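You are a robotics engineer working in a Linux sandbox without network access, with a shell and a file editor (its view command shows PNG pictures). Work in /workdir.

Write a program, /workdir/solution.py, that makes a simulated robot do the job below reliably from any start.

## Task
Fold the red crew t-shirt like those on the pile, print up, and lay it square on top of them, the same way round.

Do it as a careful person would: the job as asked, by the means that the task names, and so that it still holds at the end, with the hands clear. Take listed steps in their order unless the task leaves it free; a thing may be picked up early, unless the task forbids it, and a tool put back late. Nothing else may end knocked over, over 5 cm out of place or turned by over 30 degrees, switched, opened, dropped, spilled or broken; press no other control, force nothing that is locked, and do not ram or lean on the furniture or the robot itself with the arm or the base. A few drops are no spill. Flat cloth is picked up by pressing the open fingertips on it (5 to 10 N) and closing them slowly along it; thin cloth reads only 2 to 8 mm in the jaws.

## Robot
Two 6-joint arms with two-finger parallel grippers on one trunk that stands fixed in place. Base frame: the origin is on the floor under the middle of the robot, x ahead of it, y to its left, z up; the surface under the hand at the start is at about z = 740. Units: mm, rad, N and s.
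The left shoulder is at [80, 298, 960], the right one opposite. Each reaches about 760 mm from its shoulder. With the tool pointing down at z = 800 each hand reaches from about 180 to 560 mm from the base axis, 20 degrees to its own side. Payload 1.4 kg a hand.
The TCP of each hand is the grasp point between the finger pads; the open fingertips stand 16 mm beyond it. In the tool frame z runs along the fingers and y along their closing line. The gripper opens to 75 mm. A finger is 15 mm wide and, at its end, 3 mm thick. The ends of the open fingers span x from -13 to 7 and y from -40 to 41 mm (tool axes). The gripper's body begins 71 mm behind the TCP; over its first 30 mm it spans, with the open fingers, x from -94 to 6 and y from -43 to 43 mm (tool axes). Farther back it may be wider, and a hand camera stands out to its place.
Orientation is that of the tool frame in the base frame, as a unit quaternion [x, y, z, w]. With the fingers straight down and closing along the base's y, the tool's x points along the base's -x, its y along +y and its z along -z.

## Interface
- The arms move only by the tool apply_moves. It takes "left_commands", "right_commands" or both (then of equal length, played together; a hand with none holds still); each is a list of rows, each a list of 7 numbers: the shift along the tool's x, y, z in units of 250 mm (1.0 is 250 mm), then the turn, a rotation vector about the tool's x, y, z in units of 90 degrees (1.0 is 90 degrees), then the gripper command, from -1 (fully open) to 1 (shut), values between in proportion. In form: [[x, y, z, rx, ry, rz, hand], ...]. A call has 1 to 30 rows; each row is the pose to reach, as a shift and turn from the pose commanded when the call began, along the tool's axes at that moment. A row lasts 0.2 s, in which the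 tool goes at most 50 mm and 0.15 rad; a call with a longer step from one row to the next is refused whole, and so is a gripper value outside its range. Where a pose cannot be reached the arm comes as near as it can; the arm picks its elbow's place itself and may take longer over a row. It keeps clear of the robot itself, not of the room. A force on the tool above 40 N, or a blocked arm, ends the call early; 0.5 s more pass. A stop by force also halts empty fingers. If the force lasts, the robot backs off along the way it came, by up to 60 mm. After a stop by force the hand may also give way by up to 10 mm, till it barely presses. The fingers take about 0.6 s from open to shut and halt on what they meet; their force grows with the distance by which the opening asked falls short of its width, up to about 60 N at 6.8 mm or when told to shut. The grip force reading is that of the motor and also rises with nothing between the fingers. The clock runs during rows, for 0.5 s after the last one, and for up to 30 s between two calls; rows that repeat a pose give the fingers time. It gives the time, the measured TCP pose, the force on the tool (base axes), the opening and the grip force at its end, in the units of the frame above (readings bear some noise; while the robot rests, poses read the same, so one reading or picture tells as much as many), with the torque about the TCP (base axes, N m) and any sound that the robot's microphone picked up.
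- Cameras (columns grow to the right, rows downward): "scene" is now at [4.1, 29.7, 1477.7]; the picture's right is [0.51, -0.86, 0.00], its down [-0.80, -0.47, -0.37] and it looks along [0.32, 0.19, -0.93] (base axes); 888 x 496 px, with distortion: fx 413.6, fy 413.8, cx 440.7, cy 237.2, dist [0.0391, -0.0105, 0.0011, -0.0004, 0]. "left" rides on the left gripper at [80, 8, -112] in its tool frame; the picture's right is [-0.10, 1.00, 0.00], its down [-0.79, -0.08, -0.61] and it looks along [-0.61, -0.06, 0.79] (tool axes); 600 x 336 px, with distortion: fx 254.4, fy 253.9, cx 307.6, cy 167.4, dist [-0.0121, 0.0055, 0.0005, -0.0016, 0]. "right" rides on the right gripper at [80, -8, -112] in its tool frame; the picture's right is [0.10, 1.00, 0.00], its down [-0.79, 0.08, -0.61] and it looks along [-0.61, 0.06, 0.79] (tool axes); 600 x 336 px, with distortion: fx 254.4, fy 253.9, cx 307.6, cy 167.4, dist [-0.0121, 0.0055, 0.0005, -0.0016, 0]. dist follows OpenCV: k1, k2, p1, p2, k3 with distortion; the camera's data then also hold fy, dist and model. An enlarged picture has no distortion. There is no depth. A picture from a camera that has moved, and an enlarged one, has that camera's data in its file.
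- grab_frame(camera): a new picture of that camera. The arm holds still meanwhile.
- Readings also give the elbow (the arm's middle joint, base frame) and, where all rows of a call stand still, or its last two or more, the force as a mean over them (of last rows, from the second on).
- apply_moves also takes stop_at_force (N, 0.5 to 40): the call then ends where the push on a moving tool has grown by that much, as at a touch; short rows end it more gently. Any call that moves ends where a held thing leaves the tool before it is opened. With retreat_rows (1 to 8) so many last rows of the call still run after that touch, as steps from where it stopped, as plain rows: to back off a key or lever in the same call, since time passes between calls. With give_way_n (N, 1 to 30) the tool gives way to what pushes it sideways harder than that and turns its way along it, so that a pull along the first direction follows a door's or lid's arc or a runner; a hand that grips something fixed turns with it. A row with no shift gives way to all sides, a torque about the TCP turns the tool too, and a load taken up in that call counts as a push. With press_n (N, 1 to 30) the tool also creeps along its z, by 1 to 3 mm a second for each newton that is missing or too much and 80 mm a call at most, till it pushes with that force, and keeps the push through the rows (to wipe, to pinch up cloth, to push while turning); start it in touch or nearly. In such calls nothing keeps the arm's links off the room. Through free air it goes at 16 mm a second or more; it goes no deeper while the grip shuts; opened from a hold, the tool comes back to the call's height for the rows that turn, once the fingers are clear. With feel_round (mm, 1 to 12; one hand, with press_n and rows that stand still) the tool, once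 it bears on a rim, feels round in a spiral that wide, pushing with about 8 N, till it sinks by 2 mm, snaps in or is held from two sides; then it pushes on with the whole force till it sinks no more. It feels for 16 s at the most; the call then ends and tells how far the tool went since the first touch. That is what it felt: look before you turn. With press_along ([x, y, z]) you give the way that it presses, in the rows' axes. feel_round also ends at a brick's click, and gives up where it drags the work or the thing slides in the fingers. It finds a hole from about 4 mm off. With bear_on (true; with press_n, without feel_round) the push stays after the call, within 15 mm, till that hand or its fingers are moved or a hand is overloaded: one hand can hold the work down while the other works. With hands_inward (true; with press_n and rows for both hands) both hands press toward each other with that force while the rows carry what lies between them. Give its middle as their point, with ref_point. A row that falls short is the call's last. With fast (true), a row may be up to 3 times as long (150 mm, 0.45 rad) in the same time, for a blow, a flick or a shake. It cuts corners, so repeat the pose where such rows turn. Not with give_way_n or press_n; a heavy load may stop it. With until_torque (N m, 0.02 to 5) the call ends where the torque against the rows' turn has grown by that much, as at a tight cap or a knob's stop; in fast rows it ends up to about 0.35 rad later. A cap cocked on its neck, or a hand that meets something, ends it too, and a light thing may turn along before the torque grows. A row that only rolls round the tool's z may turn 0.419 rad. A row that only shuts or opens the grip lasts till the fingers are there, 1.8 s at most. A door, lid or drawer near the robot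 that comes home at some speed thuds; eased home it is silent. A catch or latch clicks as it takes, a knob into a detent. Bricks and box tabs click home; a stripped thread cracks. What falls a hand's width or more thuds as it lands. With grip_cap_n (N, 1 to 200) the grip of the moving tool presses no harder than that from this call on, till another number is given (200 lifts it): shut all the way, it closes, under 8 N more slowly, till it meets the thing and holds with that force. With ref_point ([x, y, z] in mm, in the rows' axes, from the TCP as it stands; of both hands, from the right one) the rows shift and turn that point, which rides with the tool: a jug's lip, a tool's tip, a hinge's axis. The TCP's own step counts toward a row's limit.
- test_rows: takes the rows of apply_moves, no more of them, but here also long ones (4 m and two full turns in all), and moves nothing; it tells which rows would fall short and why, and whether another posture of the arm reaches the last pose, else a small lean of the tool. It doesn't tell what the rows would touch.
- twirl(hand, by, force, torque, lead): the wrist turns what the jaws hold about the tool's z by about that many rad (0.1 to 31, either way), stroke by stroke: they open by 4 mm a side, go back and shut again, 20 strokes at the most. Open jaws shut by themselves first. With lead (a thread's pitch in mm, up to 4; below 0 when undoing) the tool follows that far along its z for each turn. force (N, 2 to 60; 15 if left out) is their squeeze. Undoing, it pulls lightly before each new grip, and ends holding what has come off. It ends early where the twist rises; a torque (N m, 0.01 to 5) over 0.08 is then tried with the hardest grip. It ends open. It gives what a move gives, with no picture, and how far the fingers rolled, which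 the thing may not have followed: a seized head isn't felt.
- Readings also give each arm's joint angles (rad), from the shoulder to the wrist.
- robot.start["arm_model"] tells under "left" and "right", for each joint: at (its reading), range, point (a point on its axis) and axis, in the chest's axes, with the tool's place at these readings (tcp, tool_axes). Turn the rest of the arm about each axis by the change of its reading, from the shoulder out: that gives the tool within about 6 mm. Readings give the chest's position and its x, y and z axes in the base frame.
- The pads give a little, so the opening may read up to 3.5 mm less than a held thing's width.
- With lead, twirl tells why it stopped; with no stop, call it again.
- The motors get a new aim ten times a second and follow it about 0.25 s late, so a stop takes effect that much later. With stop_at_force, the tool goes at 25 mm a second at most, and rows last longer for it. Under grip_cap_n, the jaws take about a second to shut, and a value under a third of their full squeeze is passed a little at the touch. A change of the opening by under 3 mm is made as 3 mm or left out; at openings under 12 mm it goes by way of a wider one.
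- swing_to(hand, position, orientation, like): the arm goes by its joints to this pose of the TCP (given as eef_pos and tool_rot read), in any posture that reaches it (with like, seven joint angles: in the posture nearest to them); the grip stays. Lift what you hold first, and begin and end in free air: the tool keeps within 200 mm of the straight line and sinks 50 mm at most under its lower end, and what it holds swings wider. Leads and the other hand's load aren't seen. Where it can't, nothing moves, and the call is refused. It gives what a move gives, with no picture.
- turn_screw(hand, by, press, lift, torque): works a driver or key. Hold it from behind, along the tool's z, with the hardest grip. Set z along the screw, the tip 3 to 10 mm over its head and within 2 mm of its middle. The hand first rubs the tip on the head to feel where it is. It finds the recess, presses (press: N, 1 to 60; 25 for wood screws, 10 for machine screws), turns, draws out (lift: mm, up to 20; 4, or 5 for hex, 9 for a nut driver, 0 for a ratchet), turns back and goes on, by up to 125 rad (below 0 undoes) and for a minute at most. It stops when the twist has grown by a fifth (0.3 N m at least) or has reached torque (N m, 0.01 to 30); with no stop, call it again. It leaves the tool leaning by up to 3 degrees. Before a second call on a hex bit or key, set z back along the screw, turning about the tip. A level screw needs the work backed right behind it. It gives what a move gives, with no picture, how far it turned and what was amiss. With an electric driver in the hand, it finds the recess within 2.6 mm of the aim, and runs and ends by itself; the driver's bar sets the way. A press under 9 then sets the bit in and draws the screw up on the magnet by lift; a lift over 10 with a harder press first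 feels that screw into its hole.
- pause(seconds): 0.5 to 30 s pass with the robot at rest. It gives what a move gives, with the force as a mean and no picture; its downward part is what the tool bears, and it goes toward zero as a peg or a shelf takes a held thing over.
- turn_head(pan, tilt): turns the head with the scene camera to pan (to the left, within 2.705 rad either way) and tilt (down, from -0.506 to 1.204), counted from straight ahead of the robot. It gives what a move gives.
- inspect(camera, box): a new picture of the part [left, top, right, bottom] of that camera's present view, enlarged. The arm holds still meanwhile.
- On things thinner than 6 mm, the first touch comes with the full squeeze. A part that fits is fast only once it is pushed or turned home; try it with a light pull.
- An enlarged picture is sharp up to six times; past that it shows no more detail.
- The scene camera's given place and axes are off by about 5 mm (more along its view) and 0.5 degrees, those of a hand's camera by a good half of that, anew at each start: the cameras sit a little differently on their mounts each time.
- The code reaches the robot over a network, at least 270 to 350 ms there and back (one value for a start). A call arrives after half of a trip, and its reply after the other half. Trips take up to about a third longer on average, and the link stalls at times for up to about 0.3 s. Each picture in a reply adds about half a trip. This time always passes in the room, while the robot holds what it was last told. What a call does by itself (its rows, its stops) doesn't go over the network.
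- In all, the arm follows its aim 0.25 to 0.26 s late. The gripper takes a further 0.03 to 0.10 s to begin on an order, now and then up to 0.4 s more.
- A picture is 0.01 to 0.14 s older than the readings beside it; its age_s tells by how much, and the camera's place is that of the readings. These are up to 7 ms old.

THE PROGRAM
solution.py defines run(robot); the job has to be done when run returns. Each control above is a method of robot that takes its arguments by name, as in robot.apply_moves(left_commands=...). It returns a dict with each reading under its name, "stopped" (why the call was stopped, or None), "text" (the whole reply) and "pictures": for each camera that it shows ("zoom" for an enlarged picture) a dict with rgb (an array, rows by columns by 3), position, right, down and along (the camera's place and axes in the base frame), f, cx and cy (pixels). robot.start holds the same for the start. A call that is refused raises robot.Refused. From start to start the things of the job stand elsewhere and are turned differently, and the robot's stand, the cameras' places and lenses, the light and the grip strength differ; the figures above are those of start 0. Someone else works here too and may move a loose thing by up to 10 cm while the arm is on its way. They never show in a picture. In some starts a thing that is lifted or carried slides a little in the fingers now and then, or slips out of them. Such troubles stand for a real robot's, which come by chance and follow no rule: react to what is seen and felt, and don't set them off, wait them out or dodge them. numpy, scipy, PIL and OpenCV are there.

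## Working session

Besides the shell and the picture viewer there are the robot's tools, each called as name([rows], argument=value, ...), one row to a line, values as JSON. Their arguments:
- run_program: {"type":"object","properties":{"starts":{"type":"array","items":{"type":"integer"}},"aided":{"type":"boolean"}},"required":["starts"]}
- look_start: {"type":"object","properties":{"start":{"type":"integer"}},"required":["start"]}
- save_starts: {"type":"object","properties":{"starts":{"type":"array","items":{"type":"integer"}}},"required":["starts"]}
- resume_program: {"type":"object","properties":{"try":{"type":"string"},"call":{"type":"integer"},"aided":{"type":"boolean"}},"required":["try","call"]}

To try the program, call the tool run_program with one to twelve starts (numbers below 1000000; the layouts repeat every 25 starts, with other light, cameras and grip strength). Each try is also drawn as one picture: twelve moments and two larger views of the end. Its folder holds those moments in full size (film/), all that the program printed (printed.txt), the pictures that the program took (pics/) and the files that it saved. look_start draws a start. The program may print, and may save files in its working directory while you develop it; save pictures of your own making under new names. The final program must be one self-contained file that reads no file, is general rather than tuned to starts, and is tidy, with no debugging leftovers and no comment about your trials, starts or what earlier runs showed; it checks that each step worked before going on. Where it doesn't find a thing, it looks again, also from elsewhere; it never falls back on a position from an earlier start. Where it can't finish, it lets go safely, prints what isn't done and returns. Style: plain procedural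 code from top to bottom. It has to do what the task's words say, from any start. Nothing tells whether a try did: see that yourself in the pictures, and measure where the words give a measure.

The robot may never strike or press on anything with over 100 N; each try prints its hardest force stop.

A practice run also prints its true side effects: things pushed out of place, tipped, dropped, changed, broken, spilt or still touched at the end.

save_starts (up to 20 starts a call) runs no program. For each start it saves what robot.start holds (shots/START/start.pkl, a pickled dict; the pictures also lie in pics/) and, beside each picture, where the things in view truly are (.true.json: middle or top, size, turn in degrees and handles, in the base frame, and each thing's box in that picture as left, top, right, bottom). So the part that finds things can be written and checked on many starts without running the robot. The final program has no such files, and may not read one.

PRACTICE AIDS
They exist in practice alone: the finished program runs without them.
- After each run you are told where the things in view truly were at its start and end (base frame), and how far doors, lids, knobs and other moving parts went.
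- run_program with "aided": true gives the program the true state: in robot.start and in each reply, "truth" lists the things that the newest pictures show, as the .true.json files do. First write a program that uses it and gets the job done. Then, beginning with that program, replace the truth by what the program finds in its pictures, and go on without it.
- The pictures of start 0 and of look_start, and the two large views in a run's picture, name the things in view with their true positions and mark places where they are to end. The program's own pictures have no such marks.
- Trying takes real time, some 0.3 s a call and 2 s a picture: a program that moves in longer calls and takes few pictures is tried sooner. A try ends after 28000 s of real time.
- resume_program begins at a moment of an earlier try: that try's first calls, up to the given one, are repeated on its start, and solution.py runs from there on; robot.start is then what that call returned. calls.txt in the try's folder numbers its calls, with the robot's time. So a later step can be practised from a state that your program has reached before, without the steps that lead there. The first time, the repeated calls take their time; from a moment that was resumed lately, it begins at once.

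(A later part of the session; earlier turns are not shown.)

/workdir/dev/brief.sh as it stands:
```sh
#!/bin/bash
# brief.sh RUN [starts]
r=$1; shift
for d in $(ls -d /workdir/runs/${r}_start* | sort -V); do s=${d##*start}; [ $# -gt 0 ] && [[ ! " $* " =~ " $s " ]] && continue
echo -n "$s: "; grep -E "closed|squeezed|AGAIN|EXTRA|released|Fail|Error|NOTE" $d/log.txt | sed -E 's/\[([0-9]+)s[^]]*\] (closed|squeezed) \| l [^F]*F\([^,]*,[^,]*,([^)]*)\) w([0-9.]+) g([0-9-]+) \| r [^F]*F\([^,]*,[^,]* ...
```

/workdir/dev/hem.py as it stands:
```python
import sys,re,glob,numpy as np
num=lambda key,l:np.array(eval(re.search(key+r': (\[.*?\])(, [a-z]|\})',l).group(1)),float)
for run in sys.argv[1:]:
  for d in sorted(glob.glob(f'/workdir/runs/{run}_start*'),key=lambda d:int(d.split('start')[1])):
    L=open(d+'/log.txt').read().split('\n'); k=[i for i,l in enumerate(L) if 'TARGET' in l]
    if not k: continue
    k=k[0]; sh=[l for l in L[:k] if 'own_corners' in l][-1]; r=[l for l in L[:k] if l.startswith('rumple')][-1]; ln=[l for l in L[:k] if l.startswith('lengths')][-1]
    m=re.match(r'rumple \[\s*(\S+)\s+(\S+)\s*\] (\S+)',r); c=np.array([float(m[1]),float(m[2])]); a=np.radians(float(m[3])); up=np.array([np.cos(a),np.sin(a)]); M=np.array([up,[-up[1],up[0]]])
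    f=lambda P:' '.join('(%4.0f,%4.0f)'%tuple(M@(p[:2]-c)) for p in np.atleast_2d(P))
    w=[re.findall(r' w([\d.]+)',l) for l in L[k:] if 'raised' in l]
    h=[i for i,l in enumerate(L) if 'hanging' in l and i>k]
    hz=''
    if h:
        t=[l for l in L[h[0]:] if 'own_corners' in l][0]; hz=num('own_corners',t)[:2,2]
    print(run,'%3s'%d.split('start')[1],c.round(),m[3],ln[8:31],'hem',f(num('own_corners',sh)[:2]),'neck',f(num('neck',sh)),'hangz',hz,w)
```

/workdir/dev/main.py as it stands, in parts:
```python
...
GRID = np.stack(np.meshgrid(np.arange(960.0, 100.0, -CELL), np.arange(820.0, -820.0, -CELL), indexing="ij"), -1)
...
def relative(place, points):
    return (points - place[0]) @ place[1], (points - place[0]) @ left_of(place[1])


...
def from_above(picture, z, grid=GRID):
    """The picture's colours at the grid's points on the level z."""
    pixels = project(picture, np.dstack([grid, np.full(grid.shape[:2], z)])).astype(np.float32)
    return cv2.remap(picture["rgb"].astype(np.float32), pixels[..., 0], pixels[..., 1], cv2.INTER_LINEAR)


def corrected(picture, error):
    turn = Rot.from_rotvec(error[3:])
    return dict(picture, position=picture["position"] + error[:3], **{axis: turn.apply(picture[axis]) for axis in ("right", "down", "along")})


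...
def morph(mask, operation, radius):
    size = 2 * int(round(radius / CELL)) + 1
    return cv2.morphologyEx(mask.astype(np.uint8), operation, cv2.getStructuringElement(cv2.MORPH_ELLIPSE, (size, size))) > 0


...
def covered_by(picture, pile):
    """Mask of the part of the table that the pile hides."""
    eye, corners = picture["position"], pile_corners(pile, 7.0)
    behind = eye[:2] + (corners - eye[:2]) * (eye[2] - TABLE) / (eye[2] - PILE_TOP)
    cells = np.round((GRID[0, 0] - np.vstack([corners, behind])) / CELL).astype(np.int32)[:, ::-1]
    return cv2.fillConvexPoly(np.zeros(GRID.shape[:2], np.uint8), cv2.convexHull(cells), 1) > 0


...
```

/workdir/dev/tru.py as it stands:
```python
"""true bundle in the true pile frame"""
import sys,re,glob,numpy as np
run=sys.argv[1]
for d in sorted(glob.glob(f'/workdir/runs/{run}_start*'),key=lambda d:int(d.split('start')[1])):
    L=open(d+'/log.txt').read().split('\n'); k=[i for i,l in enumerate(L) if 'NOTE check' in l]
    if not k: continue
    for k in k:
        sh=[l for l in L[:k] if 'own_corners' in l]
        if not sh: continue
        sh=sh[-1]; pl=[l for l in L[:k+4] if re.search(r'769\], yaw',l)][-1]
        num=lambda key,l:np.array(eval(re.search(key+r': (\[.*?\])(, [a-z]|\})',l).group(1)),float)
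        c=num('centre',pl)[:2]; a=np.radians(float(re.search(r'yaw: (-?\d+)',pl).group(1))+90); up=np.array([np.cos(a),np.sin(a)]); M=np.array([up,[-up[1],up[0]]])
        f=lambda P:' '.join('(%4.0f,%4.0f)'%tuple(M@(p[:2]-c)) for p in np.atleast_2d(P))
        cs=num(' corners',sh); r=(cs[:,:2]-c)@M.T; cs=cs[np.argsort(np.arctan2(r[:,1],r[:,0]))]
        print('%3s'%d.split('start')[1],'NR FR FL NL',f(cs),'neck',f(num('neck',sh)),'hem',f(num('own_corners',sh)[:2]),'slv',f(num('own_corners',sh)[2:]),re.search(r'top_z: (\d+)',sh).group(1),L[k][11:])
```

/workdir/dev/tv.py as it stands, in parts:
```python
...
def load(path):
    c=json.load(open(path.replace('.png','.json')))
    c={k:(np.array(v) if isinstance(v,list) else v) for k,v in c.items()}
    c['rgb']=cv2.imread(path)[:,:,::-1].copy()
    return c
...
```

```bash
cd /workdir; bash dev/brief.sh 017; python3 dev/tru.py 017; python3 dev/hem.py 017; python3 dev/fin.py 017
```

```text
0: NOTE spread True @20 3.6(8N,g59) 6.8(7N,g44) | NOTE halve @66 3.1(8N,g60) 3.1(9N,g47) | NOTE slid [-5.  8.] 2 @118 5.7(9N,g52) 5.7(8N,g50) | NOTE check [-10.  14.] 6 [ 173. -201.  148. -139.] NOTE slid [ -1. -14.] 0 NOTE slid [  5. -16.] 0 
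1: NOTE spread True @19 3.1(6N,g58) 7.7(7N,g43) | NOTE halve @59 2.9(7N,g58) 2.6(10N,g58) | NOTE slid [ 16. -17.] 1 @111 2.9(9N,g54) 4.6(9N,g52) | NOTE check [-2.  7.] -1 [ 189. -195.  154. -146.] NOTE slid [3. 6.] -3 NOTE slid [ 7. -6.] -4 
2: NOTE spread True @19 3.4(11N,g59) 5.9(8N,g51) | NOTE halve @60 3.4(8N,g59) 2.8(8N,g56) | NOTE slid [-10.   9.] 1 @112 6.6(11N,g50) 5.0(6N,g44) | NOTE check [-14.   0.] 5 [ 181. -200.  138. -150.] NOTE slid [  2. -10.] -2 NOTE slid [14. -6.] -5 
5: NOTE spread True @19 3.8(6N,g54) 8.2(9N,g42) | NOTE halve @60 3.5(9N,g41) 3.0(7N,g43) | NOTE slid [-15.  14.] 0 @115 3.2(7N,g44) 5.5(8N,g47) | NOTE check [-15.  13.] 7 [ 175. -202.  143. -147.] NOTE slid [  6. -16.] -6 NOTE slid [ 21. -22.] -8 NOTE slid [10. -6.] -3 
7: NOTE spread True @19 3.1(6N,g60) 7.6(9N,g45) | NOTE halve @61 3.6(7N,g48) 2.2(6N,g53) | NOTE slid [-0.  2.] 4 @116 5.0(6N,g47) 3.6(10N,g57)    EXTRA stopped in row 7 (left hand): the arm was blocked (forearm on the other arm); the commanded pose is now the measured one {'the left forearm l NOTE put back    EXTRA stopped in row 2 (right hand): the arm was blocked; the commanded pose is now the measured one {'the right forearm leant on something, up to     EXTRA None {'hardest press of base, trunk or arm so far': '45 N'}    EXTRA None {'hardest press of base, trunk or arm so far': '45 N'}    EXTRA None {'hardest press of base, trunk or arm so far': '45 N'} | NOTE halve    EXTRA None {'hardest press of base, trunk or arm so far': '45 N'}    EXTRA None {'hardest press of base, trunk or arm so far': '45 N'}    EXTRA None {'hardest press of base, trunk or arm so far': '45 N'}    EXTRA None {'hardest press of base, trunk or arm so far': '45 N'}    EXTRA None {'hardest press of base, trunk or arm so far': '45 N'}    EXTRA None {'hardest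 press of base, trunk or arm so far': '45 N'} @152 3.4(8N,g57) 1.7(8N,g58)    EXTRA None {'hardest press of base, trunk or arm so far': '45 N'}    EXTRA None {'hardest press of base, trunk or arm so far': '45 N'}    EXTRA None {'hardest press of base, trunk or arm so far': '45 N'}    EXTRA None {'hardest press of base, trunk or arm so far': '45 N'}    EXTRA None {'hardest press of base, trunk or arm so far': '45 N'}    EXTRA None {'hardest press of base, trunk or arm so far': '45 N'} | NOTE halve    EXTRA None {'hardest press of base, trunk or arm so far': '45 N'}    EXTRA None {'hardest press of base, trunk or arm so far': '45 N'}    EXTRA None {'hardest press of base, trunk or arm so far': '45 N'}    EXTRA None {'hardest press of base, trunk or arm so far': '45 N'}    EXTRA None {'hardest press of base, trunk or arm so far': '45 N'}    EXTRA None {'hardest press of base, trunk or arm so far': '45 N'}    EXTRA None {'hardest press of base, trunk or arm so far': '45 N'}    EXTRA None {'hardest press of base, trunk or arm so far': '45 N'} NOTE slid [ 2. 11.] 1    EXTRA None {'hardest press of base, trunk or arm so far': '45 N'}    EXTRA None {'hardest press of base, trunk or arm so far': '45 N'}    EXTRA None {'hardest press of base, trunk or arm so far': '45 N'}    EXTRA None {'hardest press of base, trunk or arm so far': '45 N'}    EXTRA None {'hardest press of base, trunk or arm so far': '45 N'} NOTE slid [-5. 10.] -1 
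9: NOTE spread True @20 3.0(9N,g51) 5.9(4N,g49) | NOTE halve @61 2.6(8N,g51) 3.3(7N,g51) | NOTE slid [ 1. 10.] 2 @112 5.3(8N,g44) 5.0(8N,g50) | NOTE check [-9.  9.] 1 [ 179. -199.  147. -143.] NOTE slid [ 3. -1.] -5 NOTE slid [ 5. -5.] -3 
11: NOTE spread True @19 3.5(7N,g59) 6.8(8N,g47) | NOTE halve @58 2.9(10N,g59) 3.1(7N,g59) | NOTE slid [ 2. 11.] 2 @107 4.9(9N,g49) 4.7(9N,g47) | NOTE check [-2.  4.] -1 [ 184. -200.  154. -146.] NOTE slid [-1. -8.] -1 NOTE slid [ 2. -2.] 0 
12: NOTE spread True @18 4.2(8N,g50) 7.5(8N,g41) | NOTE halve @60 2.1(7N,g50) 5.7(8N,g8) | NOTE slid [ 6. -3.] 4 @115 6.0(7N,g23) 6.0(8N,g39) | NOTE check [9. 6.] 2 [ 193. -197.  153. -142.] NOTE slid [-2.  0.] 0 NOTE slid [-4. -8.] 4 
14: NOTE spread True @20 4.2(10N,g43) 4.3(7N,g52) | NOTE halve @64 3.1(8N,g45) 0.0(6N,g20) @75 3.0(-1N,g44) 2.5(6N,g52) | NOTE slid [-14.  15.] -2 @126 3.1(9N,g45) 3.3(10N,g52)    EXTRA None {'the right upper arm leant on something, up to 7 N': ''} | NOTE check [-11.  19.] 15 [ 171. -200.  137. -142.] NOTE slid [  1. -10.] -8 NOTE slid [  9. -25.] -4 NOTE slid [ 2. -8.] -2 
16: NOTE spread True @20 2.9(6N,g54) 4.0(5N,g54) | NOTE halve @61 2.9(7N,g54) 2.5(7N,g46)    EXTRA stopped in row 3 (right hand): the force on the tool passed its limit at 40 N (the readings are from after the stop); the commanded pose is n | NOTE slid [-7. 16.] 2 @115 3.6(8N,g54) 3.6(10N,g53) | NOTE slid [0. 0.] 0 NOTE slid [0. 0.] 0 
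17: NOTE spread True @18 3.1(10N,g59) 8.8(8N,g41) | NOTE halve @63 1.9(8N,g59) 3.0(8N,g59) | NOTE slid [10. -8.] 5 @116 3.4(11N,g56) 5.1(8N,g48) | NOTE check [1. 2.] 2 [ 177. -195.  150. -159.] NOTE slid [-0.  5.] -3 NOTE slid [-11. -15.] 2 
18: NOTE spread True @19 4.2(7N,g60) 5.7(6N,g51) | NOTE halve @66 1.9(4N,g60) 1.5(9N,g60) | NOTE slid [ 16. -18.] 1 @121 3.0(8N,g54) 4.2(8N,g50) | NOTE check [6. 4.] -5 [ 192. -200.  143. -146.] NOTE slid [  3. -14.] -2 NOTE slid [  2. -35.] 3 NOTE slid [  2. -32.] 3 NOTE slid [  2. -28.] 2 
  0 NR FR FL NL (-193,-117) ( 134,-127) ( 138, 141) (-194, 124) neck ( 147,  22) hem (  83,  24) (  77, -53) slv (  30,  63) (  21, -74) 816 [-10.  14.] 6 [ 173. -201.  148. -139.]
  1 NR FR FL NL (-175,-109) ( 137,-129) ( 150, 146) (-172, 135) neck ( 162,   4) hem ( 147,  54) ( 109, -23) slv (  31,  76) (  38, -50) 813 [-2.  7.] -1 [ 189. -195.  154. -146.]
  2 NR FR FL NL (-187,-130) ( 139,-135) ( 140, 134) (-193, 110) neck ( 154,  11) hem (  95,  10) (  80, -41) slv (  38,  43) (  15, -87) 818 [-14.   0.] 5 [ 181. -200.  138. -150.]
  5 NR FR FL NL (-198,-109) ( 136,-111) ( 137, 134) (-200, 123) neck ( 147,  26) hem ( 102,  21) (  94, -31) slv (  38,  74) (   6, -84) 814 [-15.  13.] 7 [ 175. -202.  143. -147.]
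  9 NR FR FL NL (-194,-116) ( 138,-125) ( 140, 143) (-199, 124) neck ( 155,   9) hem ( 107,  41) (  87, -29) slv (  22,  66) (  28, -72) 813 [-9.  9.] 1 [ 179. -199.  147. -143.]
 11 NR FR FL NL (-183,-116) ( 134,-126) ( 142, 150) (-179, 121) neck ( 162,   5) hem ( 122,  43) ( 107, -27) slv (  11,  63) (  45, -61) 816 [-2.  4.] -1 [ 184. -200.  154. -146.]
 12 NR FR FL NL (-173,-101) ( 158,-119) ( 150, 148) (-172, 128) neck ( 165,   3) hem ( 134,  45) ( 130, -30) slv (  36,  76) (  51, -61) 814 [9. 6.] 2 [ 193. -197.  153. -142.]
 14 NR FR FL NL (-147,-121) ( 128,-119) ( 145, 124) (-183,  92) neck ( 137,  47) hem (  23,-117) ( 134, -67) slv (  29,  45) ( -22, -85) 832 [-11.  19.] 15 [ 171. -200.  137. -142.]
 17 NR FR FL NL (-169,-151) ( 124,-139) ( 140, 147) (-178, 118) neck ( 158,   3) hem ( 129,  58) (  85, -34) slv (  -5,  47) (  43, -64) 823 [1. 2.] 2 [ 177. -195.  150. -159.]
 18 NR FR FL NL (-210, -98) ( 174, -65) ( 151, 131) (-185, 109) neck ( 163,  14) hem (  56,  -6) (  55, -17) slv (  30,  68) (  44, -55) 829 [6. 4.] -5 [ 192. -200.  143. -146.]
017   0 [440. 217.] -11 [176.0, 180.0, 184.0] u hem (  86, 241) (  82,-206) neck ( 173,  -3) hangz [ 921. 1205.] [['5.7', '5.7']]
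017   1 [438. 218.] -9 [176.0, 171.0, 168.0] u hem ( 135, 225) (  81,-208) neck ( 173,  -5) hangz [ 958. 1176.] [['2.9', '4.6']]
017   2 [435. 226.] -9 [169.0, 173.0, 174.0] u hem (  80, 216) ( 129,-245) neck ( 173,   2) hangz [ 922. 1192.] [['6.6', '5.0']]
017   5 [445. 222.] -8 [178.0, 179.0, 174.0] u hem (  92, 226) (  67,-221) neck ( 173,  -5) hangz [ 915. 1162.] [['3.2', '5.5']]
017   7 [436. 221.] -8 [184.0, 178.0, 171.0] u hem ( 122, 209) (  91,-188) neck ( 171,  -6) hangz [830. 772.] [['4.8', '3.6'], ['3.4', '1.7']]
017   9 [439. 217.] -9 [180.0, 180.0, 179.0] u hem ( 112, 226) (  68,-250) neck ( 172,  -2) hangz [ 941. 1173.] [['5.3', '5.0']]
017  11 [432. 222.] -8 [171.0, 172.0, 169.0] u hem ( 101, 223) (  91,-189) neck ( 174,  -5) hangz [ 943. 1173.] [['4.9', '4.7']]
017  12 [438. 208.] -13 [167.0, 166.0, 174.0] u hem ( 127, 231) ( 104,-212) neck ( 170,  -5) hangz [ 945. 1186.] [['6.0', '5.7']]
017  14 [427. 212.] -11 [143.0, 155.0, 168.0] u hem ( 114, 270) ( 176,-199) neck ( 173,  -1) hangz [ 812. 1187.] [['3.1', '3.3']]
017  16 [434. 226.] -8 [166.0, 167.0, 167.0] u hem (  99, 203) ( 124,-241) neck ( 173,  -2) hangz [795. 946.] [['3.2', '3.2']]
017  17 [433. 222.] -9 [172.0, 175.0, 170.0] u hem ( 108, 222) (  74,-223) neck ( 175,  -6) hangz [ 956. 1177.] [['3.4', '5.1']]
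017  18 [459. 217.] -10 [193.0, 191.0, 189.0] u hem ( 105, 201) (  55,-191) neck ( 172,   0) hangz [ 957. 1182.] [['3.0', '4.2']]
7 not laid
```

View /tmp/a.png

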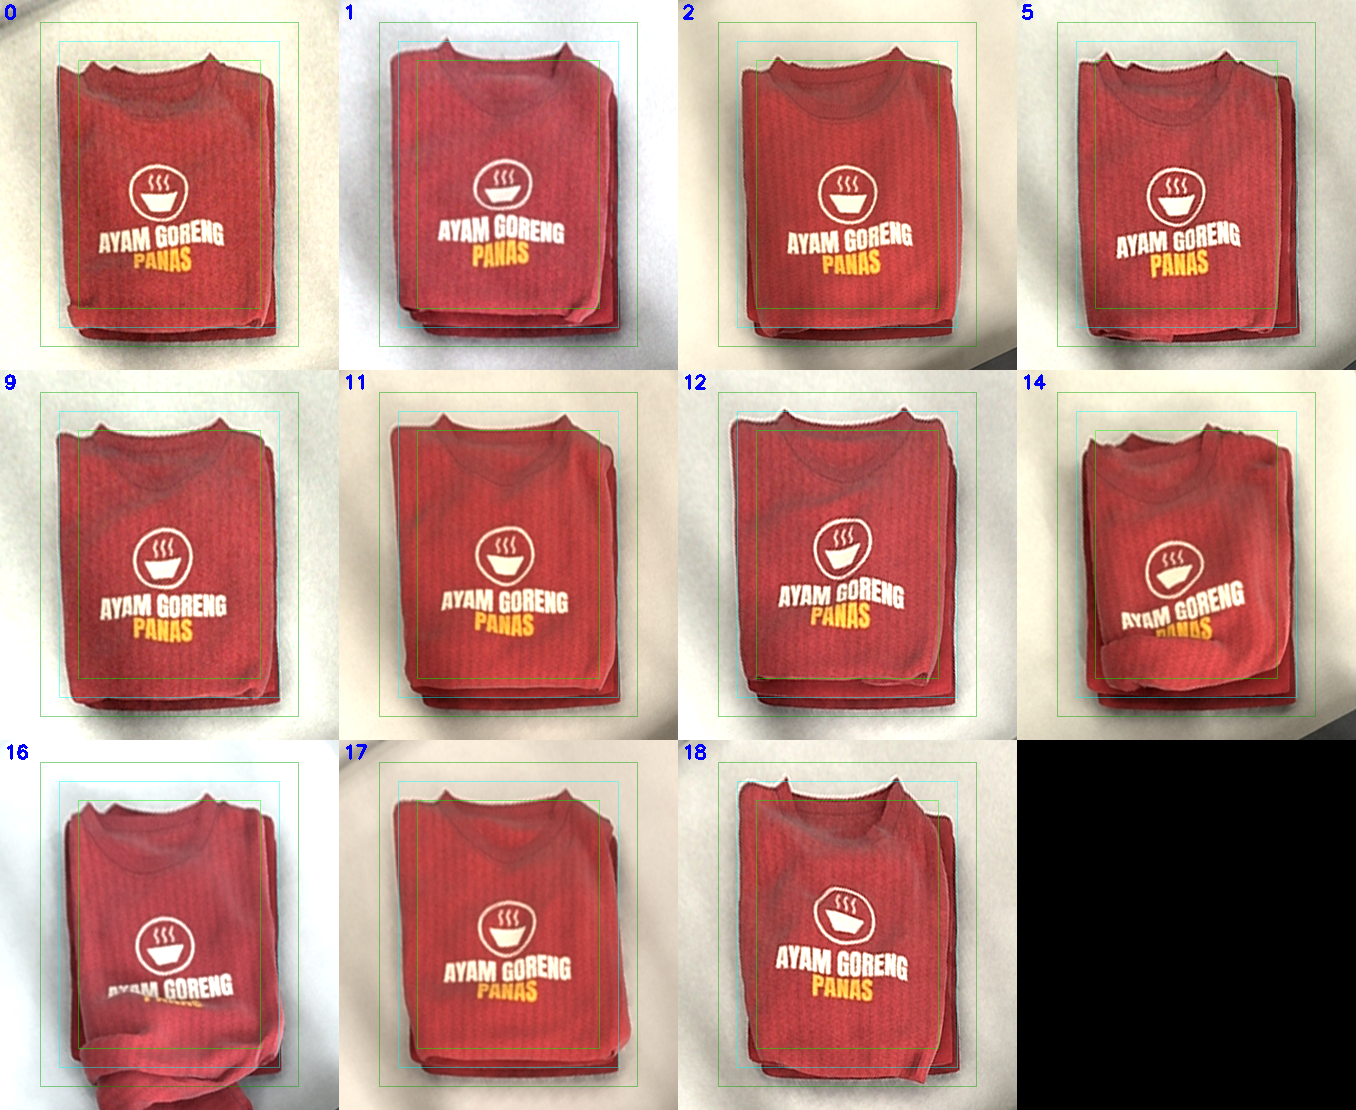

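```bash
cd /workdir; cat > dev/cal.py <<'EOF'
import sys,types,pickle,glob,numpy as np,cv2,time
from scipy import ndimage,optimize
from scipy.spatial.transform import Rotation as Rot
S=types.ModuleType('S'); exec(open('/workdir/dev/main.py').read(),S.__dict__); S.say=lambda *a:None
np.set_printoptions(precision=1,suppress=True,linewidth=200,sign=' ')
def redness(picture):
    r,g,b=np.moveaxis(cv2.GaussianBlur(picture['rgb'].astype(np.float32),(0,0),0.8)+4,-1,0)
    ratio=g/r; red=ratio<0.66
    level=np.median(ratio[red]); grey=np.median(g[red]/level)
    soft=np.clip((0.95-ratio)/(0.95-level)*3-1,0,1)
    dark=(ratio>0.66)&(r<0.75*np.median(r[red]))
    dark=cv2.dilate(cv2.morphologyEx(dark.astype(np.uint8),cv2.MORPH_OPEN,np.ones((3,3))),np.ones((9,9)))>0
    return dict(picture,rgb=np.dstack([soft,~dark]))
def est(c,v0=None,show=False):
    pic=redness(c['pic']); grid=S.GRID[::2,::2]
    ref=S.from_above(redness(c['head']),S.TABLE+4,grid)
    ok=(np.linalg.norm(grid-pic['position'][:2],axis=-1)<520)&~S.morph(S.covered_by(c['head'],c['pile']),cv2.MORPH_DILATE,30)[::2,::2]&~S.covered_by(pic,c['pile'])[::2,::2]
    if c['lifts']==2 and c['time']<90: ok&=S.relative(c['mark'],grid)[0]>-205
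    i,j=np.where(ok); sl=slice(i.min(),i.max()),slice(j.min(),j.max()); grid,ref,ok=grid[sl],ref[sl],ok[sl]
    usual=np.array([6,6,4,.05,.05,.05]); v=np.zeros(6) if v0 is None else v0
    def diff(v):
        w=S.from_above(S.corrected(pic,v*usual),S.TABLE+4,grid); return (w[...,0]-ref[...,0])*w[...,1]*ref[...,1]*ok
    for blur in (6,3,1):
        fit=optimize.least_squares(lambda v:np.r_[cv2.GaussianBlur(diff(v),(0,0),blur)[::blur,::blur].ravel()*blur,0.4*v],v,diff_step=None,jac=lambda v:optimize.approx_fprime(v,lambda v:np.r_[cv2.GaussianBlur(diff(v),(0,0),blur)[::blur,::blur].ravel()*blur,0.4*v],0.03),max_nfev=15)
        v=fit.x
    sd=np.sqrt(np.diag(np.linalg.inv(fit.jac.T@fit.jac)))*0.4*usual
    if show:
        w=S.from_above(S.corrected(pic,v*usual),S.TABLE+4,grid)
        return v*usual,fit.cost,sd,(np.dstack([ref[...,0],w[...,0],w[...,0]])*(60+190*w[...,1]*ok)[...,None]).astype(np.uint8)
    return v*usual,fit.cost,sd
def one(d):
    C=pickle.load(open(d+'/cal.pkl','rb')); out=[]
    for c in C:
        if c['lifts']<2: continue
        e,cost,sd,im=est(c,show=True); R=Rot.from_quat(c['rot']); tip=np.array(c['pos'])+R.apply(S.TIP); cam=np.array(c['pic']['position'])
        dt=e[:3]+Rot.from_rotvec(e[3:]).apply(tip-cam)-(tip-cam)
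        out.append(dict({k:v for k,v in c.items() if k not in('pic','head')},e=e,cost=cost,sd=sd,dt=dt,im=im,cam=cam,small=cv2.resize(c['pic']['rgb'],(300,168))))
    return out
if __name__=='__main__':
    from multiprocessing import Pool
    cv2.setNumThreads(1)
    ds=sorted(glob.glob(f'/workdir/runs/{sys.argv[1]}_start*'),key=lambda d:int(d.split('start')[1]))
    res=dict(zip([int(d.split('start')[1]) for d in ds],Pool(4).map(one,ds)))
    pickle.dump(res,open('/tmp/cal_res.pkl','wb'))
EOF
nproc; time OMP_NUM_THREADS=1 OPENBLAS_NUM_THREADS=1 python3 dev/cal.py 017; cat > /tmp/s.py <<'EOF'
import pickle,numpy as np,cv2,sys
res=pickle.load(open('/tmp/cal_res.pkl','rb')); f=lambda v,k=1:' '.join('%5.1f'%(x*k) for x in v)
for s in map(int,sys.argv[1:]):
  for h in ('left','right'):
    for c in res[s]:
        if c['hand']==h: print(s,h[0],'%-8s'%c['tag'],'rot',f(c['e'][3:],57.3),' tip',f(c['dt']),' cost %4.0f'%c['cost'],' sd',f(c['sd'][3:],57.3),'w',c['w'])
s=int(sys.argv[1]); rows=[]
for h in ('left','right'):
    cs=[c for c in res[s] if c['hand']==h]; cs=cs[:3]+cs[-3:-1]
    rows+= [np.hstack([c['small'][...,::-1] for c in cs]),np.hstack([cv2.resize(c['im'],(300,220)) for c in cs])]
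cv2.imwrite('/tmp/a.png',np.vstack(rows))
EOF
python3 /tmp/s.py 14 1
```

```text
2
14 l view190  rot   0.8  -1.6  -0.6  tip   5.5  -7.4  -1.6  cost    6  sd   0.1   0.1   0.1 w 0.0
14 l view134  rot  -2.1  -0.2  -1.8  tip  11.4   3.6   2.4  cost    5  sd   0.2   0.2   0.2 w 0.0
14 l hover    rot  -1.5  -0.6  -2.0  tip   4.6   1.4   0.6  cost    1  sd   0.3   0.1   0.1 w 44.5
14 l touched  rot  -0.3   1.0  -2.2  tip   1.9   0.7  -0.4  cost    4  sd   0.3   0.1   0.2 w 44.5
14 l closed   rot   0.9   1.5  -5.2  tip  12.5   1.7   5.2  cost    4  sd   0.3   0.1   0.2 w 3.1
14 l hover    rot  -2.6  -1.2  -1.9  tip   2.3  -1.6   3.2  cost    9  sd   0.1   0.1   0.2 w 49.6
14 l touched  rot   1.0  -0.7  -2.6  tip  -4.5  -3.9  -2.1  cost   12  sd   0.2   0.1   0.2 w 49.6
14 l closed   rot  -0.9  -0.2  -1.1  tip   1.6   5.7   4.6  cost   19  sd   0.2   0.1   0.1 w 3.1
14 r view190  rot  -4.0   4.5   0.5  tip   5.1 -24.2  -2.2  cost    5  sd   0.1   0.1   0.1 w 0.0
14 r view134  rot  -4.0   2.9   1.0  tip   1.1 -23.5  -3.6  cost    3  sd   0.3   0.2   0.3 w 0.0
14 r hover    rot  -3.5   3.6  -0.9  tip   3.8 -17.1  -6.2  cost    6  sd   0.1   0.1   0.1 w 44.5
14 r touched  rot  -4.3   1.2  -2.4  tip   8.4 -12.7  -6.1  cost    3  sd   0.1   0.1   0.2 w 44.4
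14 r closed   rot  -5.4  -2.0  -1.6  tip  30.6  -8.1 -10.1  cost    4  sd   0.1   0.2   0.2 w 0.0
14 r hover    rot  -4.2   1.0  -0.4  tip  12.0  -8.6 -11.4  cost   25  sd   0.1   0.1   0.1 w 48.4
14 r touched  rot  -4.9   0.6  -1.3  tip  23.1  -8.1  -5.6  cost   10  sd   0.1   0.1   0.2 w 48.4
14 r closed   rot  -5.9  -5.3   0.6  tip  40.4  -2.5 -17.8  cost   13  sd   0.1   0.1   0.2 w 2.5
14 r hover    rot  -5.7   6.5  -2.4  tip  -4.7 -24.5 -16.5  cost   14  sd   0.1   0.1   0.1 w 49.9
14 r touched  rot  -6.6   3.8  -3.5  tip   7.2 -25.5 -15.2  cost   16  sd   0.1   0.1   0.1 w 49.8
14 r closed   rot  -4.8   6.2  -1.7  tip   3.2 -39.6 -13.2  cost   26  sd   0.1   0.1   0.1 w 3.3
1 l view190  rot  -0.3   1.7   3.2  tip   1.2  12.2  -0.5  cost    3  sd   0.1   0.1   0.1 w 0.7
1 l view134  rot  -0.2   1.8   3.1  tip  -0.3  10.0   0.5  cost    2  sd   0.1   0.1   0.2 w 0.7
1 l hover    rot  -0.9   1.1   1.8  tip  -2.5  -2.1  -2.9  cost    1  sd   0.4   0.2   0.2 w 43.9
1 l touched  rot  -0.4   0.8  -0.3  tip  -0.4  -2.0  -2.0  cost    0  sd   0.4   0.2   0.2 w 43.9
1 l closed   rot   0.2  -0.3  -1.1  tip   5.7  -0.5  -3.5  cost    4  sd   0.3   0.1   0.2 w 2.9
1 l hover    rot   1.6   0.5   1.5  tip   1.8  18.4  -2.2  cost   59  sd   0.1   0.1   0.1 w 49.7
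1 l touched  rot   1.5   1.6   0.9  tip  -0.8  14.1   3.0  cost   65  sd   0.1   0.1   0.1 w 49.7
1 l closed   rot   1.4  -0.4   2.8  tip   1.7  18.1   3.9  cost   41  sd   0.1   0.1   0.1 w 2.9
1 r view190  rot   0.2  -3.1   2.6  tip  -0.3   1.6   1.1  cost    3  sd   0.1   0.1   0.1 w 0.0
1 r view134  rot   1.3  -2.2   2.3  tip   0.2   0.7   4.2  cost    2  sd   0.2   0.1   0.1 w 0.0
1 r hover    rot   1.0  -2.7   2.7  tip   7.3   2.1  -1.4  cost    1  sd   0.1   0.1   0.1 w 43.9
1 r touched  rot   1.5  -1.5   1.5  tip   3.4   3.8   1.3  cost    3  sd   0.1   0.1   0.2 w 43.9
1 r closed   rot   2.3   3.4  -1.5  tip   9.3  12.2   6.3  cost   70  sd   0.1   0.1   0.1 w 2.6
1 r hover    rot  -1.6  -2.3   1.2  tip  -0.2   6.1  -0.1  cost    9  sd   0.0   0.1   0.1 w 50.2
1 r touched  rot  -1.6  -2.6   0.5  tip   5.5  12.4  -0.6  cost   17  sd   0.0   0.1   0.1 w 49.9
1 r closed   rot  -0.6   2.3   2.7  tip   4.9   2.5   3.1  cost   36  sd   0.0   0.1   0.1 w 4.6
real	2m8.475s
user	4m1.439s
sys	0m2.148s
```

View /tmp/a.png

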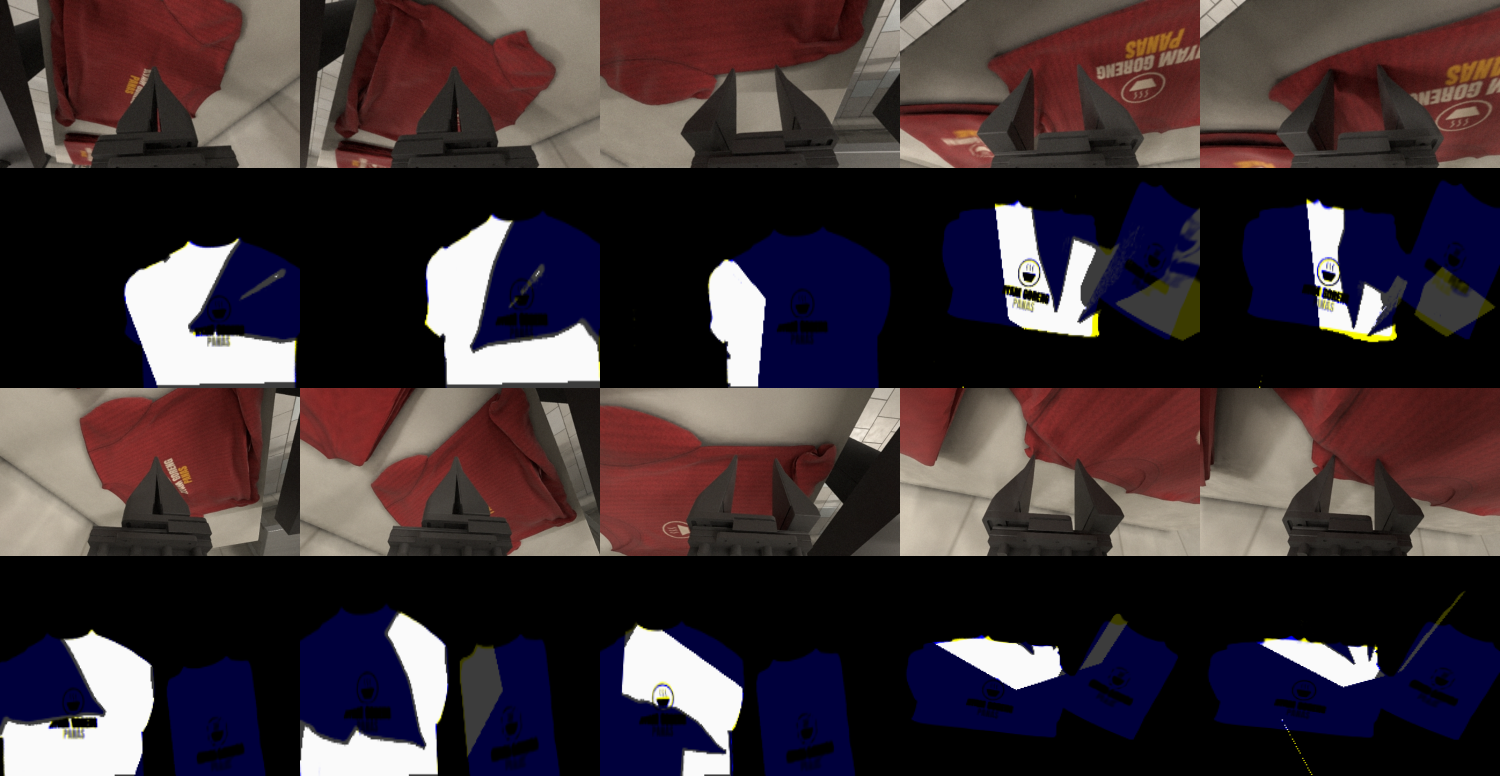

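```bash
cd /workdir; cat > /tmp/s2.py <<'EOF'
import pickle,numpy as np,cv2,sys
res=pickle.load(open('/tmp/cal_res.pkl','rb')); f=lambda v,k=1:' '.join('%4.1f'%(x*k) for x in v); g=lambda v:' '.join('%3.0f'%x for x in v)
for h in ('left','right'):
  print(h,'view190 | view134 | halve hover | halve touched | side hover | side touched')
  for s in res:
    cs=[c for c in res[s] if c['hand']==h]; side=[c for c in cs if c['time']>90]
    print('%2d'%s,' | '.join(f(c['e'][3:],57.3)+' ;'+g(c['dt']) for c in cs[:4]+side[:2]),cs[4]['w'],side[2]['w'])
EOF
python3 /tmp/s2.py; grep -v truth runs/017_start7/log.txt | sed -n '/TARGET/,/released/p' | cut -c1-330
```

```text
left view190 | view134 | halve hover | halve touched | side hover | side touched
 0 -2.5 -1.2  0.5 ;  5   9   4 | -4.3 -1.0  0.2 ; 10  12   1 | -1.8 -2.2 -1.4 ;  5  -1   0 | -0.6  0.1 -1.2 ;  6   1  -1 | -2.3 -1.1 -0.1 ;  2   7  -1 |  0.2  0.3  1.3 ;  4   1  -1 3.1 5.7
 1 -0.3  1.7  3.2 ;  1  12  -0 | -0.2  1.8  3.1 ; -0  10   1 | -0.9  1.1  1.8 ; -3  -2  -3 | -0.4  0.8 -0.3 ; -0  -2  -2 |  1.6  0.5  1.5 ;  2  18  -2 |  1.5  1.6  0.9 ; -1  14   3 2.9 2.9
 2  0.3 -2.9  2.7 ;  7   3  -2 | -0.6 -2.4  2.2 ;  6   7   2 |  1.1 -1.9  2.5 ;  5   6   1 |  1.7 -1.5  1.9 ;  1   4   3 | -1.5 -5.0  1.8 ; 10   5 -11 | -1.2 -5.2  1.5 ; 12   4 -12 3.4 6.6
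 5 -0.5  1.3  5.7 ;  1   4   9 | -2.1  0.5  5.4 ; -3   5   4 | -0.3 -1.1  3.7 ; -2  -2  -2 |  0.4 -1.6  1.8 ;  2   1   0 | -0.8  0.4  4.0 ;  1  12  -0 | -0.0  1.0  4.6 ;  5  11  -1 3.5 3.2
 7  0.1  0.6  0.1 ; -1   8   3 |  0.0  0.3 -0.0 ; -3   6   1 | -0.1  0.2 -1.8 ;  4  -1  -0 |  0.0  1.3 -2.5 ;  3  -1  -0 |  0.7  0.2 -2.6 ; -0  14   4 |  0.9 -1.4  1.3 ; 14   3  -5 3.6 5.0
 9  0.3  0.4 -2.2 ;  4  -0   3 | -0.2 -0.3 -2.5 ;  1  -1  -1 | -0.5  0.5 -2.8 ;  4  -2  -1 | -0.7  1.5 -2.1 ;  0  -3  -2 |  0.5 -1.3 -3.1 ; 12   7  -4 |  3.4  0.6 -3.0 ; 13   5  -5 2.6 5.3
11 -0.7 -0.6  0.6 ;  8   5   1 | -1.5 -1.0  0.1 ;  1   8   3 |  0.6 -0.2 -1.4 ;  3   1   1 | -3.1  0.3  0.4 ;  0  -2  -3 | -1.3 -1.4 -1.1 ; 10  10  -5 |  0.5 -0.6 -0.1 ; 12   5  -7 2.9 4.9
12 -0.1  2.6  3.4 ;  3   5  -1 | -0.6  2.6  3.1 ;  1   2  -2 |  0.7  1.9  0.3 ; -1   2  -2 | -0.8  0.5 -0.6 ;  0  -3  -2 |  0.7  1.0  2.1 ; 14  14  -7 |  2.7  2.5  2.3 ; 13  11  -7 2.1 6.0
14  0.8 -1.6 -0.6 ;  6  -7  -2 | -2.1 -0.2 -1.8 ; 11   4   2 | -1.5 -0.6 -2.0 ;  5   1   1 | -0.3  1.0 -2.2 ;  2   1  -0 | -2.6 -1.2 -1.9 ;  2  -2   3 |  1.0 -0.7 -2.6 ; -4  -4  -2 3.1 3.1
16  0.5 -2.3  2.7 ; -1  -2   3 | -1.4 -2.7  1.3 ; -1   5   1 | -0.9 -3.1  1.6 ;  9   2   0 | -0.4 -2.9  0.7 ;  7   0   1 | -2.5 -2.5  1.2 ; -8  -5   6 | -2.9 -3.6  1.1 ; -3  -6  -2 2.9 3.6
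17  0.1 -3.6 -0.6 ;  9   6   3 |  0.2 -3.5  0.0 ;  3   3   5 | -1.4 -3.3 -0.2 ;  7   3   3 |  0.8 -2.6 -0.5 ;  6   3  -1 | -1.8 -3.4 -0.9 ; -0  -3   1 |  0.7  5.1 -2.8 ;  2  12   8 1.9 3.4
18  0.2  3.0  0.5 ;  5   8   3 | -0.8  2.5 -0.7 ;  8  10  -4 | -1.0  1.8 -0.9 ; -3  -2  -2 | -1.2  1.8 -1.9 ;  1  -3  -2 |  0.5  2.6 -0.8 ; 10  20  -5 |  3.2  3.3  1.0 ; 14  13 -12 1.9 3.0
right view190 | view134 | halve hover | halve touched | side hover | side touched
 0 -0.3  2.4 -5.7 ;  3  -4  -5 | -0.3  2.3 -5.8 ;  4  -7  -5 | -0.7  2.0 -5.2 ;  2 -12  -2 | -1.8  1.2 -4.3 ;  9  -9  -2 |  0.9  1.8 -4.9 ;  5  -7 -11 |  0.9  1.6 -5.1 ;  5  -9  -9 3.1 5.7
 1  0.2 -3.1  2.6 ; -0   2   1 |  1.3 -2.2  2.3 ;  0   1   4 |  1.0 -2.7  2.7 ;  7   2  -1 |  1.5 -1.5  1.5 ;  3   4   1 | -1.6 -2.3  1.2 ; -0   6  -0 | -1.6 -2.6  0.5 ;  6  12  -1 2.6 4.6
 2 -0.3  0.3 -3.0 ;  5  -6   2 | -0.7  0.0 -3.6 ;  6  -4   1 | -0.4 -0.3 -3.5 ;  5  -6   1 | -0.1  0.6 -4.1 ;  4  -3   3 | -0.4 -1.2 -3.3 ;  6   3  -6 | -1.9 -2.1 -5.7 ;  5  10  -1 2.8 5.0
 5 -3.1  0.4 -0.1 ;  3 -10   1 | -3.0  0.5 -0.5 ;  4  -9  -1 | -2.7 -0.6  0.0 ;  6  -9  -7 | -2.0  1.5  0.0 ; 10  -8  -1 | -5.3  0.1 -1.7 ;  7  -4  -7 | -5.1 -1.2  0.0 ;  6  -2  -4 3.0 5.5
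 7 -1.1 -2.8 -2.7 ;  5   1  -2 |  0.1 -1.6 -3.1 ;  9  -3   4 |  0.1 -1.7 -2.7 ;  9  -0   1 |  1.2  2.6 -2.5 ;  9   2   7 | -0.6 -2.5 -3.5 ; 11   6  -3 | -1.4 -4.1 -4.7 ; 14  13  -3 2.2 3.6
 9  0.1 -1.0  0.1 ;  6   1  -0 |  0.5 -0.8  0.1 ;  7  -1   0 |  0.2 -0.7 -0.3 ;  8   2  -0 |  0.4 -0.3 -0.7 ;  9   5  -0 | -0.9 -0.9 -0.3 ;  6   0   1 | -0.9 -1.0 -0.5 ;  4  -1   2 3.3 5.0
11  0.5 -0.3  2.5 ;  3   0   1 |  0.3 -0.2  2.2 ;  6   0  -1 |  0.7 -0.0  2.4 ;  6   2  -2 | -0.4 -1.2  2.2 ;  6   2  -0 | -3.0 -0.9  0.9 ;  3   2  -0 | -3.4 -1.8  0.2 ;  3   2   1 3.1 4.7
12  1.5 -2.1 -1.1 ; -1   3   1 |  2.8 -0.5 -1.5 ;  0   1   7 |  1.7 -1.5 -0.9 ;  2   1   3 |  0.1  0.2  0.0 ; -0   0   0 |  1.9  1.6 -1.7 ;  5   5   1 |  1.9  0.2 -1.9 ;  2   2   2 5.7 6.0
14 -4.0  4.5  0.5 ;  5 -24  -2 | -4.0  2.9  1.0 ;  1 -23  -4 | -3.5  3.6 -0.9 ;  4 -17  -6 | -4.3  1.2 -2.4 ;  8 -13  -6 | -5.7  6.5 -2.4 ; -5 -24 -17 | -6.6  3.8 -3.5 ;  7 -26 -15 0.0 3.3
16 -2.2  1.5 -3.7 ; 10 -11  -2 | -2.8  0.7 -3.5 ;  4 -11  -2 | -2.7  0.9 -3.9 ;  7 -11  -2 | -2.5  0.9 -4.2 ; 11  -7  -3 | -3.4  0.9 -5.8 ;  4  -6  -4 | -3.1 -3.3 -5.5 ;  4 -12  -4 2.5 3.6
17 -0.8 -0.5  4.5 ;  2   4  -5 |  0.6  1.3  4.5 ;  6  -2   2 | -1.7 -1.0  4.9 ;  6   2  -5 | -0.9  0.4  3.8 ;  5   2  -2 | -4.4 -0.2  1.7 ;  5   4  -6 | -4.2  0.2  1.2 ;  3   4  -3 3.0 5.1
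18  0.5 -3.9 -3.2 ;  0   4   0 |  1.6 -2.9 -3.3 ;  2   2   2 |  1.8 -2.7 -2.9 ;  5   1   2 | -3.5  9.5 -0.6 ;  8   1   5 |  1.6 -1.5 -3.5 ;  7   8  -5 |  1.3 -1.7 -3.6 ;  5  14  -4 1.5 4.2
TARGET 506.7 -280.6 -33.95811759759932
pinch left [255. 111.] -20 -20 8
pinch right [496.  76.] 16 16 24
[107s/1284] hover | l (257,110,820) e(3,-1,5) F(1,0,0) w50.1 g0 | r (484,75,823) e(-2,2,7) F(-8,-7,-1) w50.1 g0
disturbed 0.0
[111s/1316] touched | l (256,111,761) e(5,-4,9) F(-2,2,4) w50.1 g0 | r (482,75,762) e(9,12,30) F(1,1,5) w50.1 g0
[116s/1437] closed | l (255,111,760) e(7,-8,14) F(2,-2,6) w5.0 g47 | r (484,76,760) e(20,20,47) F(-5,-4,10) w3.6 g57
[118s/1553] raised | l (256,110,776) e(2,-1,1) F(1,-0,-1) w4.8 g46 | r (484,75,771) e(-3,2,-4) F(3,4,-2) w3.6 g56
   EXTRA stopped in row 7 (left hand): the arm was blocked (forearm on the other arm); the commanded pose is now the measured one {'the left forearm leant on something, up to 45 N': '', 'hardest press of base, trunk or arm so far': '45 N'}
NOTE put back
   EXTRA stopped in row 2 (right hand): the arm was blocked; the commanded pose is now the measured one {'the right forearm leant on something, up to 23 N': '', 'hardest press of base, trunk or arm so far': '45 N'}
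[122s/1709] down | l (262,169,894) e(0,0,0) F(1,1,-1) w4.8 g47 | r (493,142,914) e(0,0,0) F(-3,-3,-2) w3.4 g55
   EXTRA None {'hardest press of base, trunk or arm so far': '45 N'}
   EXTRA None {'hardest press of base, trunk or arm so far': '45 N'}
   EXTRA None {'hardest press of base, trunk or arm so far': '45 N'}
[130s/1820] released | l (121,558,1000) e(0,0,0) F(1,-0,-0) w29.7 g0 | r (114,-549,982) e(0,0,0) F(0,5,-4) w30.5 g0
```

```bash
cd /workdir; cat > /tmp/m.py <<'EOF'
import pickle,numpy as np,sys
from scipy.spatial.transform import Rotation as Rot
res=pickle.load(open('/tmp/cal_res.pkl','rb')); np.set_printoptions(precision=1,suppress=True,linewidth=200,sign=' ')
st=pickle.load(open('/workdir/shots/0/start.pkl','rb')); M=st['arm_model']
print({k:(v if k!='joints' else v[:1]) for k,v in M['right'].items()})
def jac(h,q):
    m=M[h]; J=m['joints']; pts=[np.array(j['point'],float) for j in J]; ax=[np.array(j['axis'],float) for j in J]
    T=np.array(m['tool_axes'],float); tip=np.array(m['tcp'],float)+16*T[2]-3*T[0]; z=T[2]
    for i in range(6):
        R=Rot.from_rotvec(ax[i]*(q[i]-J[i]['at']))
        for k in range(i+1,6): pts[k]=pts[i]+R.apply(pts[k]-pts[i]); ax[k]=R.apply(ax[k])
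        tip=pts[i]+R.apply(tip-pts[i]); z=R.apply(z)
    a=ax[3]-z*(ax[3]@z); a/=np.linalg.norm(a); F=np.array([np.cross(a,z),a,z]).T
    return np.array([np.r_[np.cross(ax[i],tip-pts[i]),ax[i]*57.3] for i in range(6)]).T/57.3,F
vec=lambda c:np.r_[c['dt'],c['e'][3:]*57.3]
W=np.diag(1/np.array([3,3,3,.7,.7,.7]))
for h in ('left','right'):
    out={}
    for s in res:
        cs=[c for c in res[s] if c['hand']==h]; side=[c for c in cs if c['time']>90]
        A=np.vstack([W@jac(h,c['q'])[0] for c in cs[:2]]+[np.eye(6)/2.5]); b=np.concatenate([W@vec(c) for c in cs[:2]]+[np.zeros(6)]); dq=np.linalg.lstsq(A,b,rcond=None)[0]
        print(h,'%2d'%s,dq)
        loc=np.mean([np.kron(np.eye(2),jac(h,c['q'])[1]).T@vec(c) for c in cs[:2]],0)
        for n,c in (('halve',cs[2]),('side',side[0]),('sidet',side[1])):
            J,F=jac(h,c['q'])
            out.setdefault((n,'none'),[]).append(vec(c)); out.setdefault((n,'joint'),[]).append(vec(c)-J@dq); out.setdefault((n,'frame'),[]).append(vec(c)-np.kron(np.eye(2),F)@loc)
    for k,v in out.items(): print(k,'mean',np.mean(v,0),'sd',np.std(v,0))
EOF
python3 /tmp/m.py
```

```text
{'at': [0.81263, 0.38415, 0.0, 1.42611, 1.33204, 1.57324, 0.80774], 'range': [[-2.58309, 3.01942], [-1.53589, 2.05949], [0.0, 0.0], [0.03491, 3.05433], [-1.53589, 1.53589], [0.03491, 3.10669], [-2.05949, 2.05949]], 'point': [[60.0, -300.0, -40.9], [73.7, -285.5, 0.0], [73.7, -285.5, 0.0], [141.8, -213.6, 244.8], [315.2, -30.5, 244.9], [342.4, -1.8, 170.9], [315.2, -30.6, 135.6]], 'axis': [[0.0, 0.0, 1.0], [-0.7261, 0.6876, 0.0], [0.0, 0.0, 0.0], [-0.7261, 0.6876, 0.0], [-0.7261, 0.6876, 0.0], [-0.6876, -0.7261, 0.0008], [0.0012, -0.0022, -1.0]], 'slides': [False, False, False, False, False, False, False], 'tcp': [271.4, -31.1, 4.6], 'tool_axes': [[-1.0, -0.0048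, -0.0012], [-0.0048, 1.0, -0.0022], [0.0012, -0.0022, -1.0]]}Traceback (most recent call last):
  File "/tmp/m.py", line 21, in <module>
    A=np.vstack([W@jac(h,c['q'])[0] for c in cs[:2]]+[np.eye(6)/2.5]); b=np.concatenate([W@vec(c) for c in cs[:2]]+[np.zeros(6)]); dq=np.linalg.lstsq(A,b,rcond=None)[0]
                   ~~~^^^^^^^^^^
  File "/tmp/m.py", line 7, in jac
    m=M[h]; J=m['joints']; pts=[np.array(j['point'],float) for j in J]; ax=[np.array(j['axis'],float) for j in J]
              ~^^^^^^^^^^
KeyError: 'joints'
```

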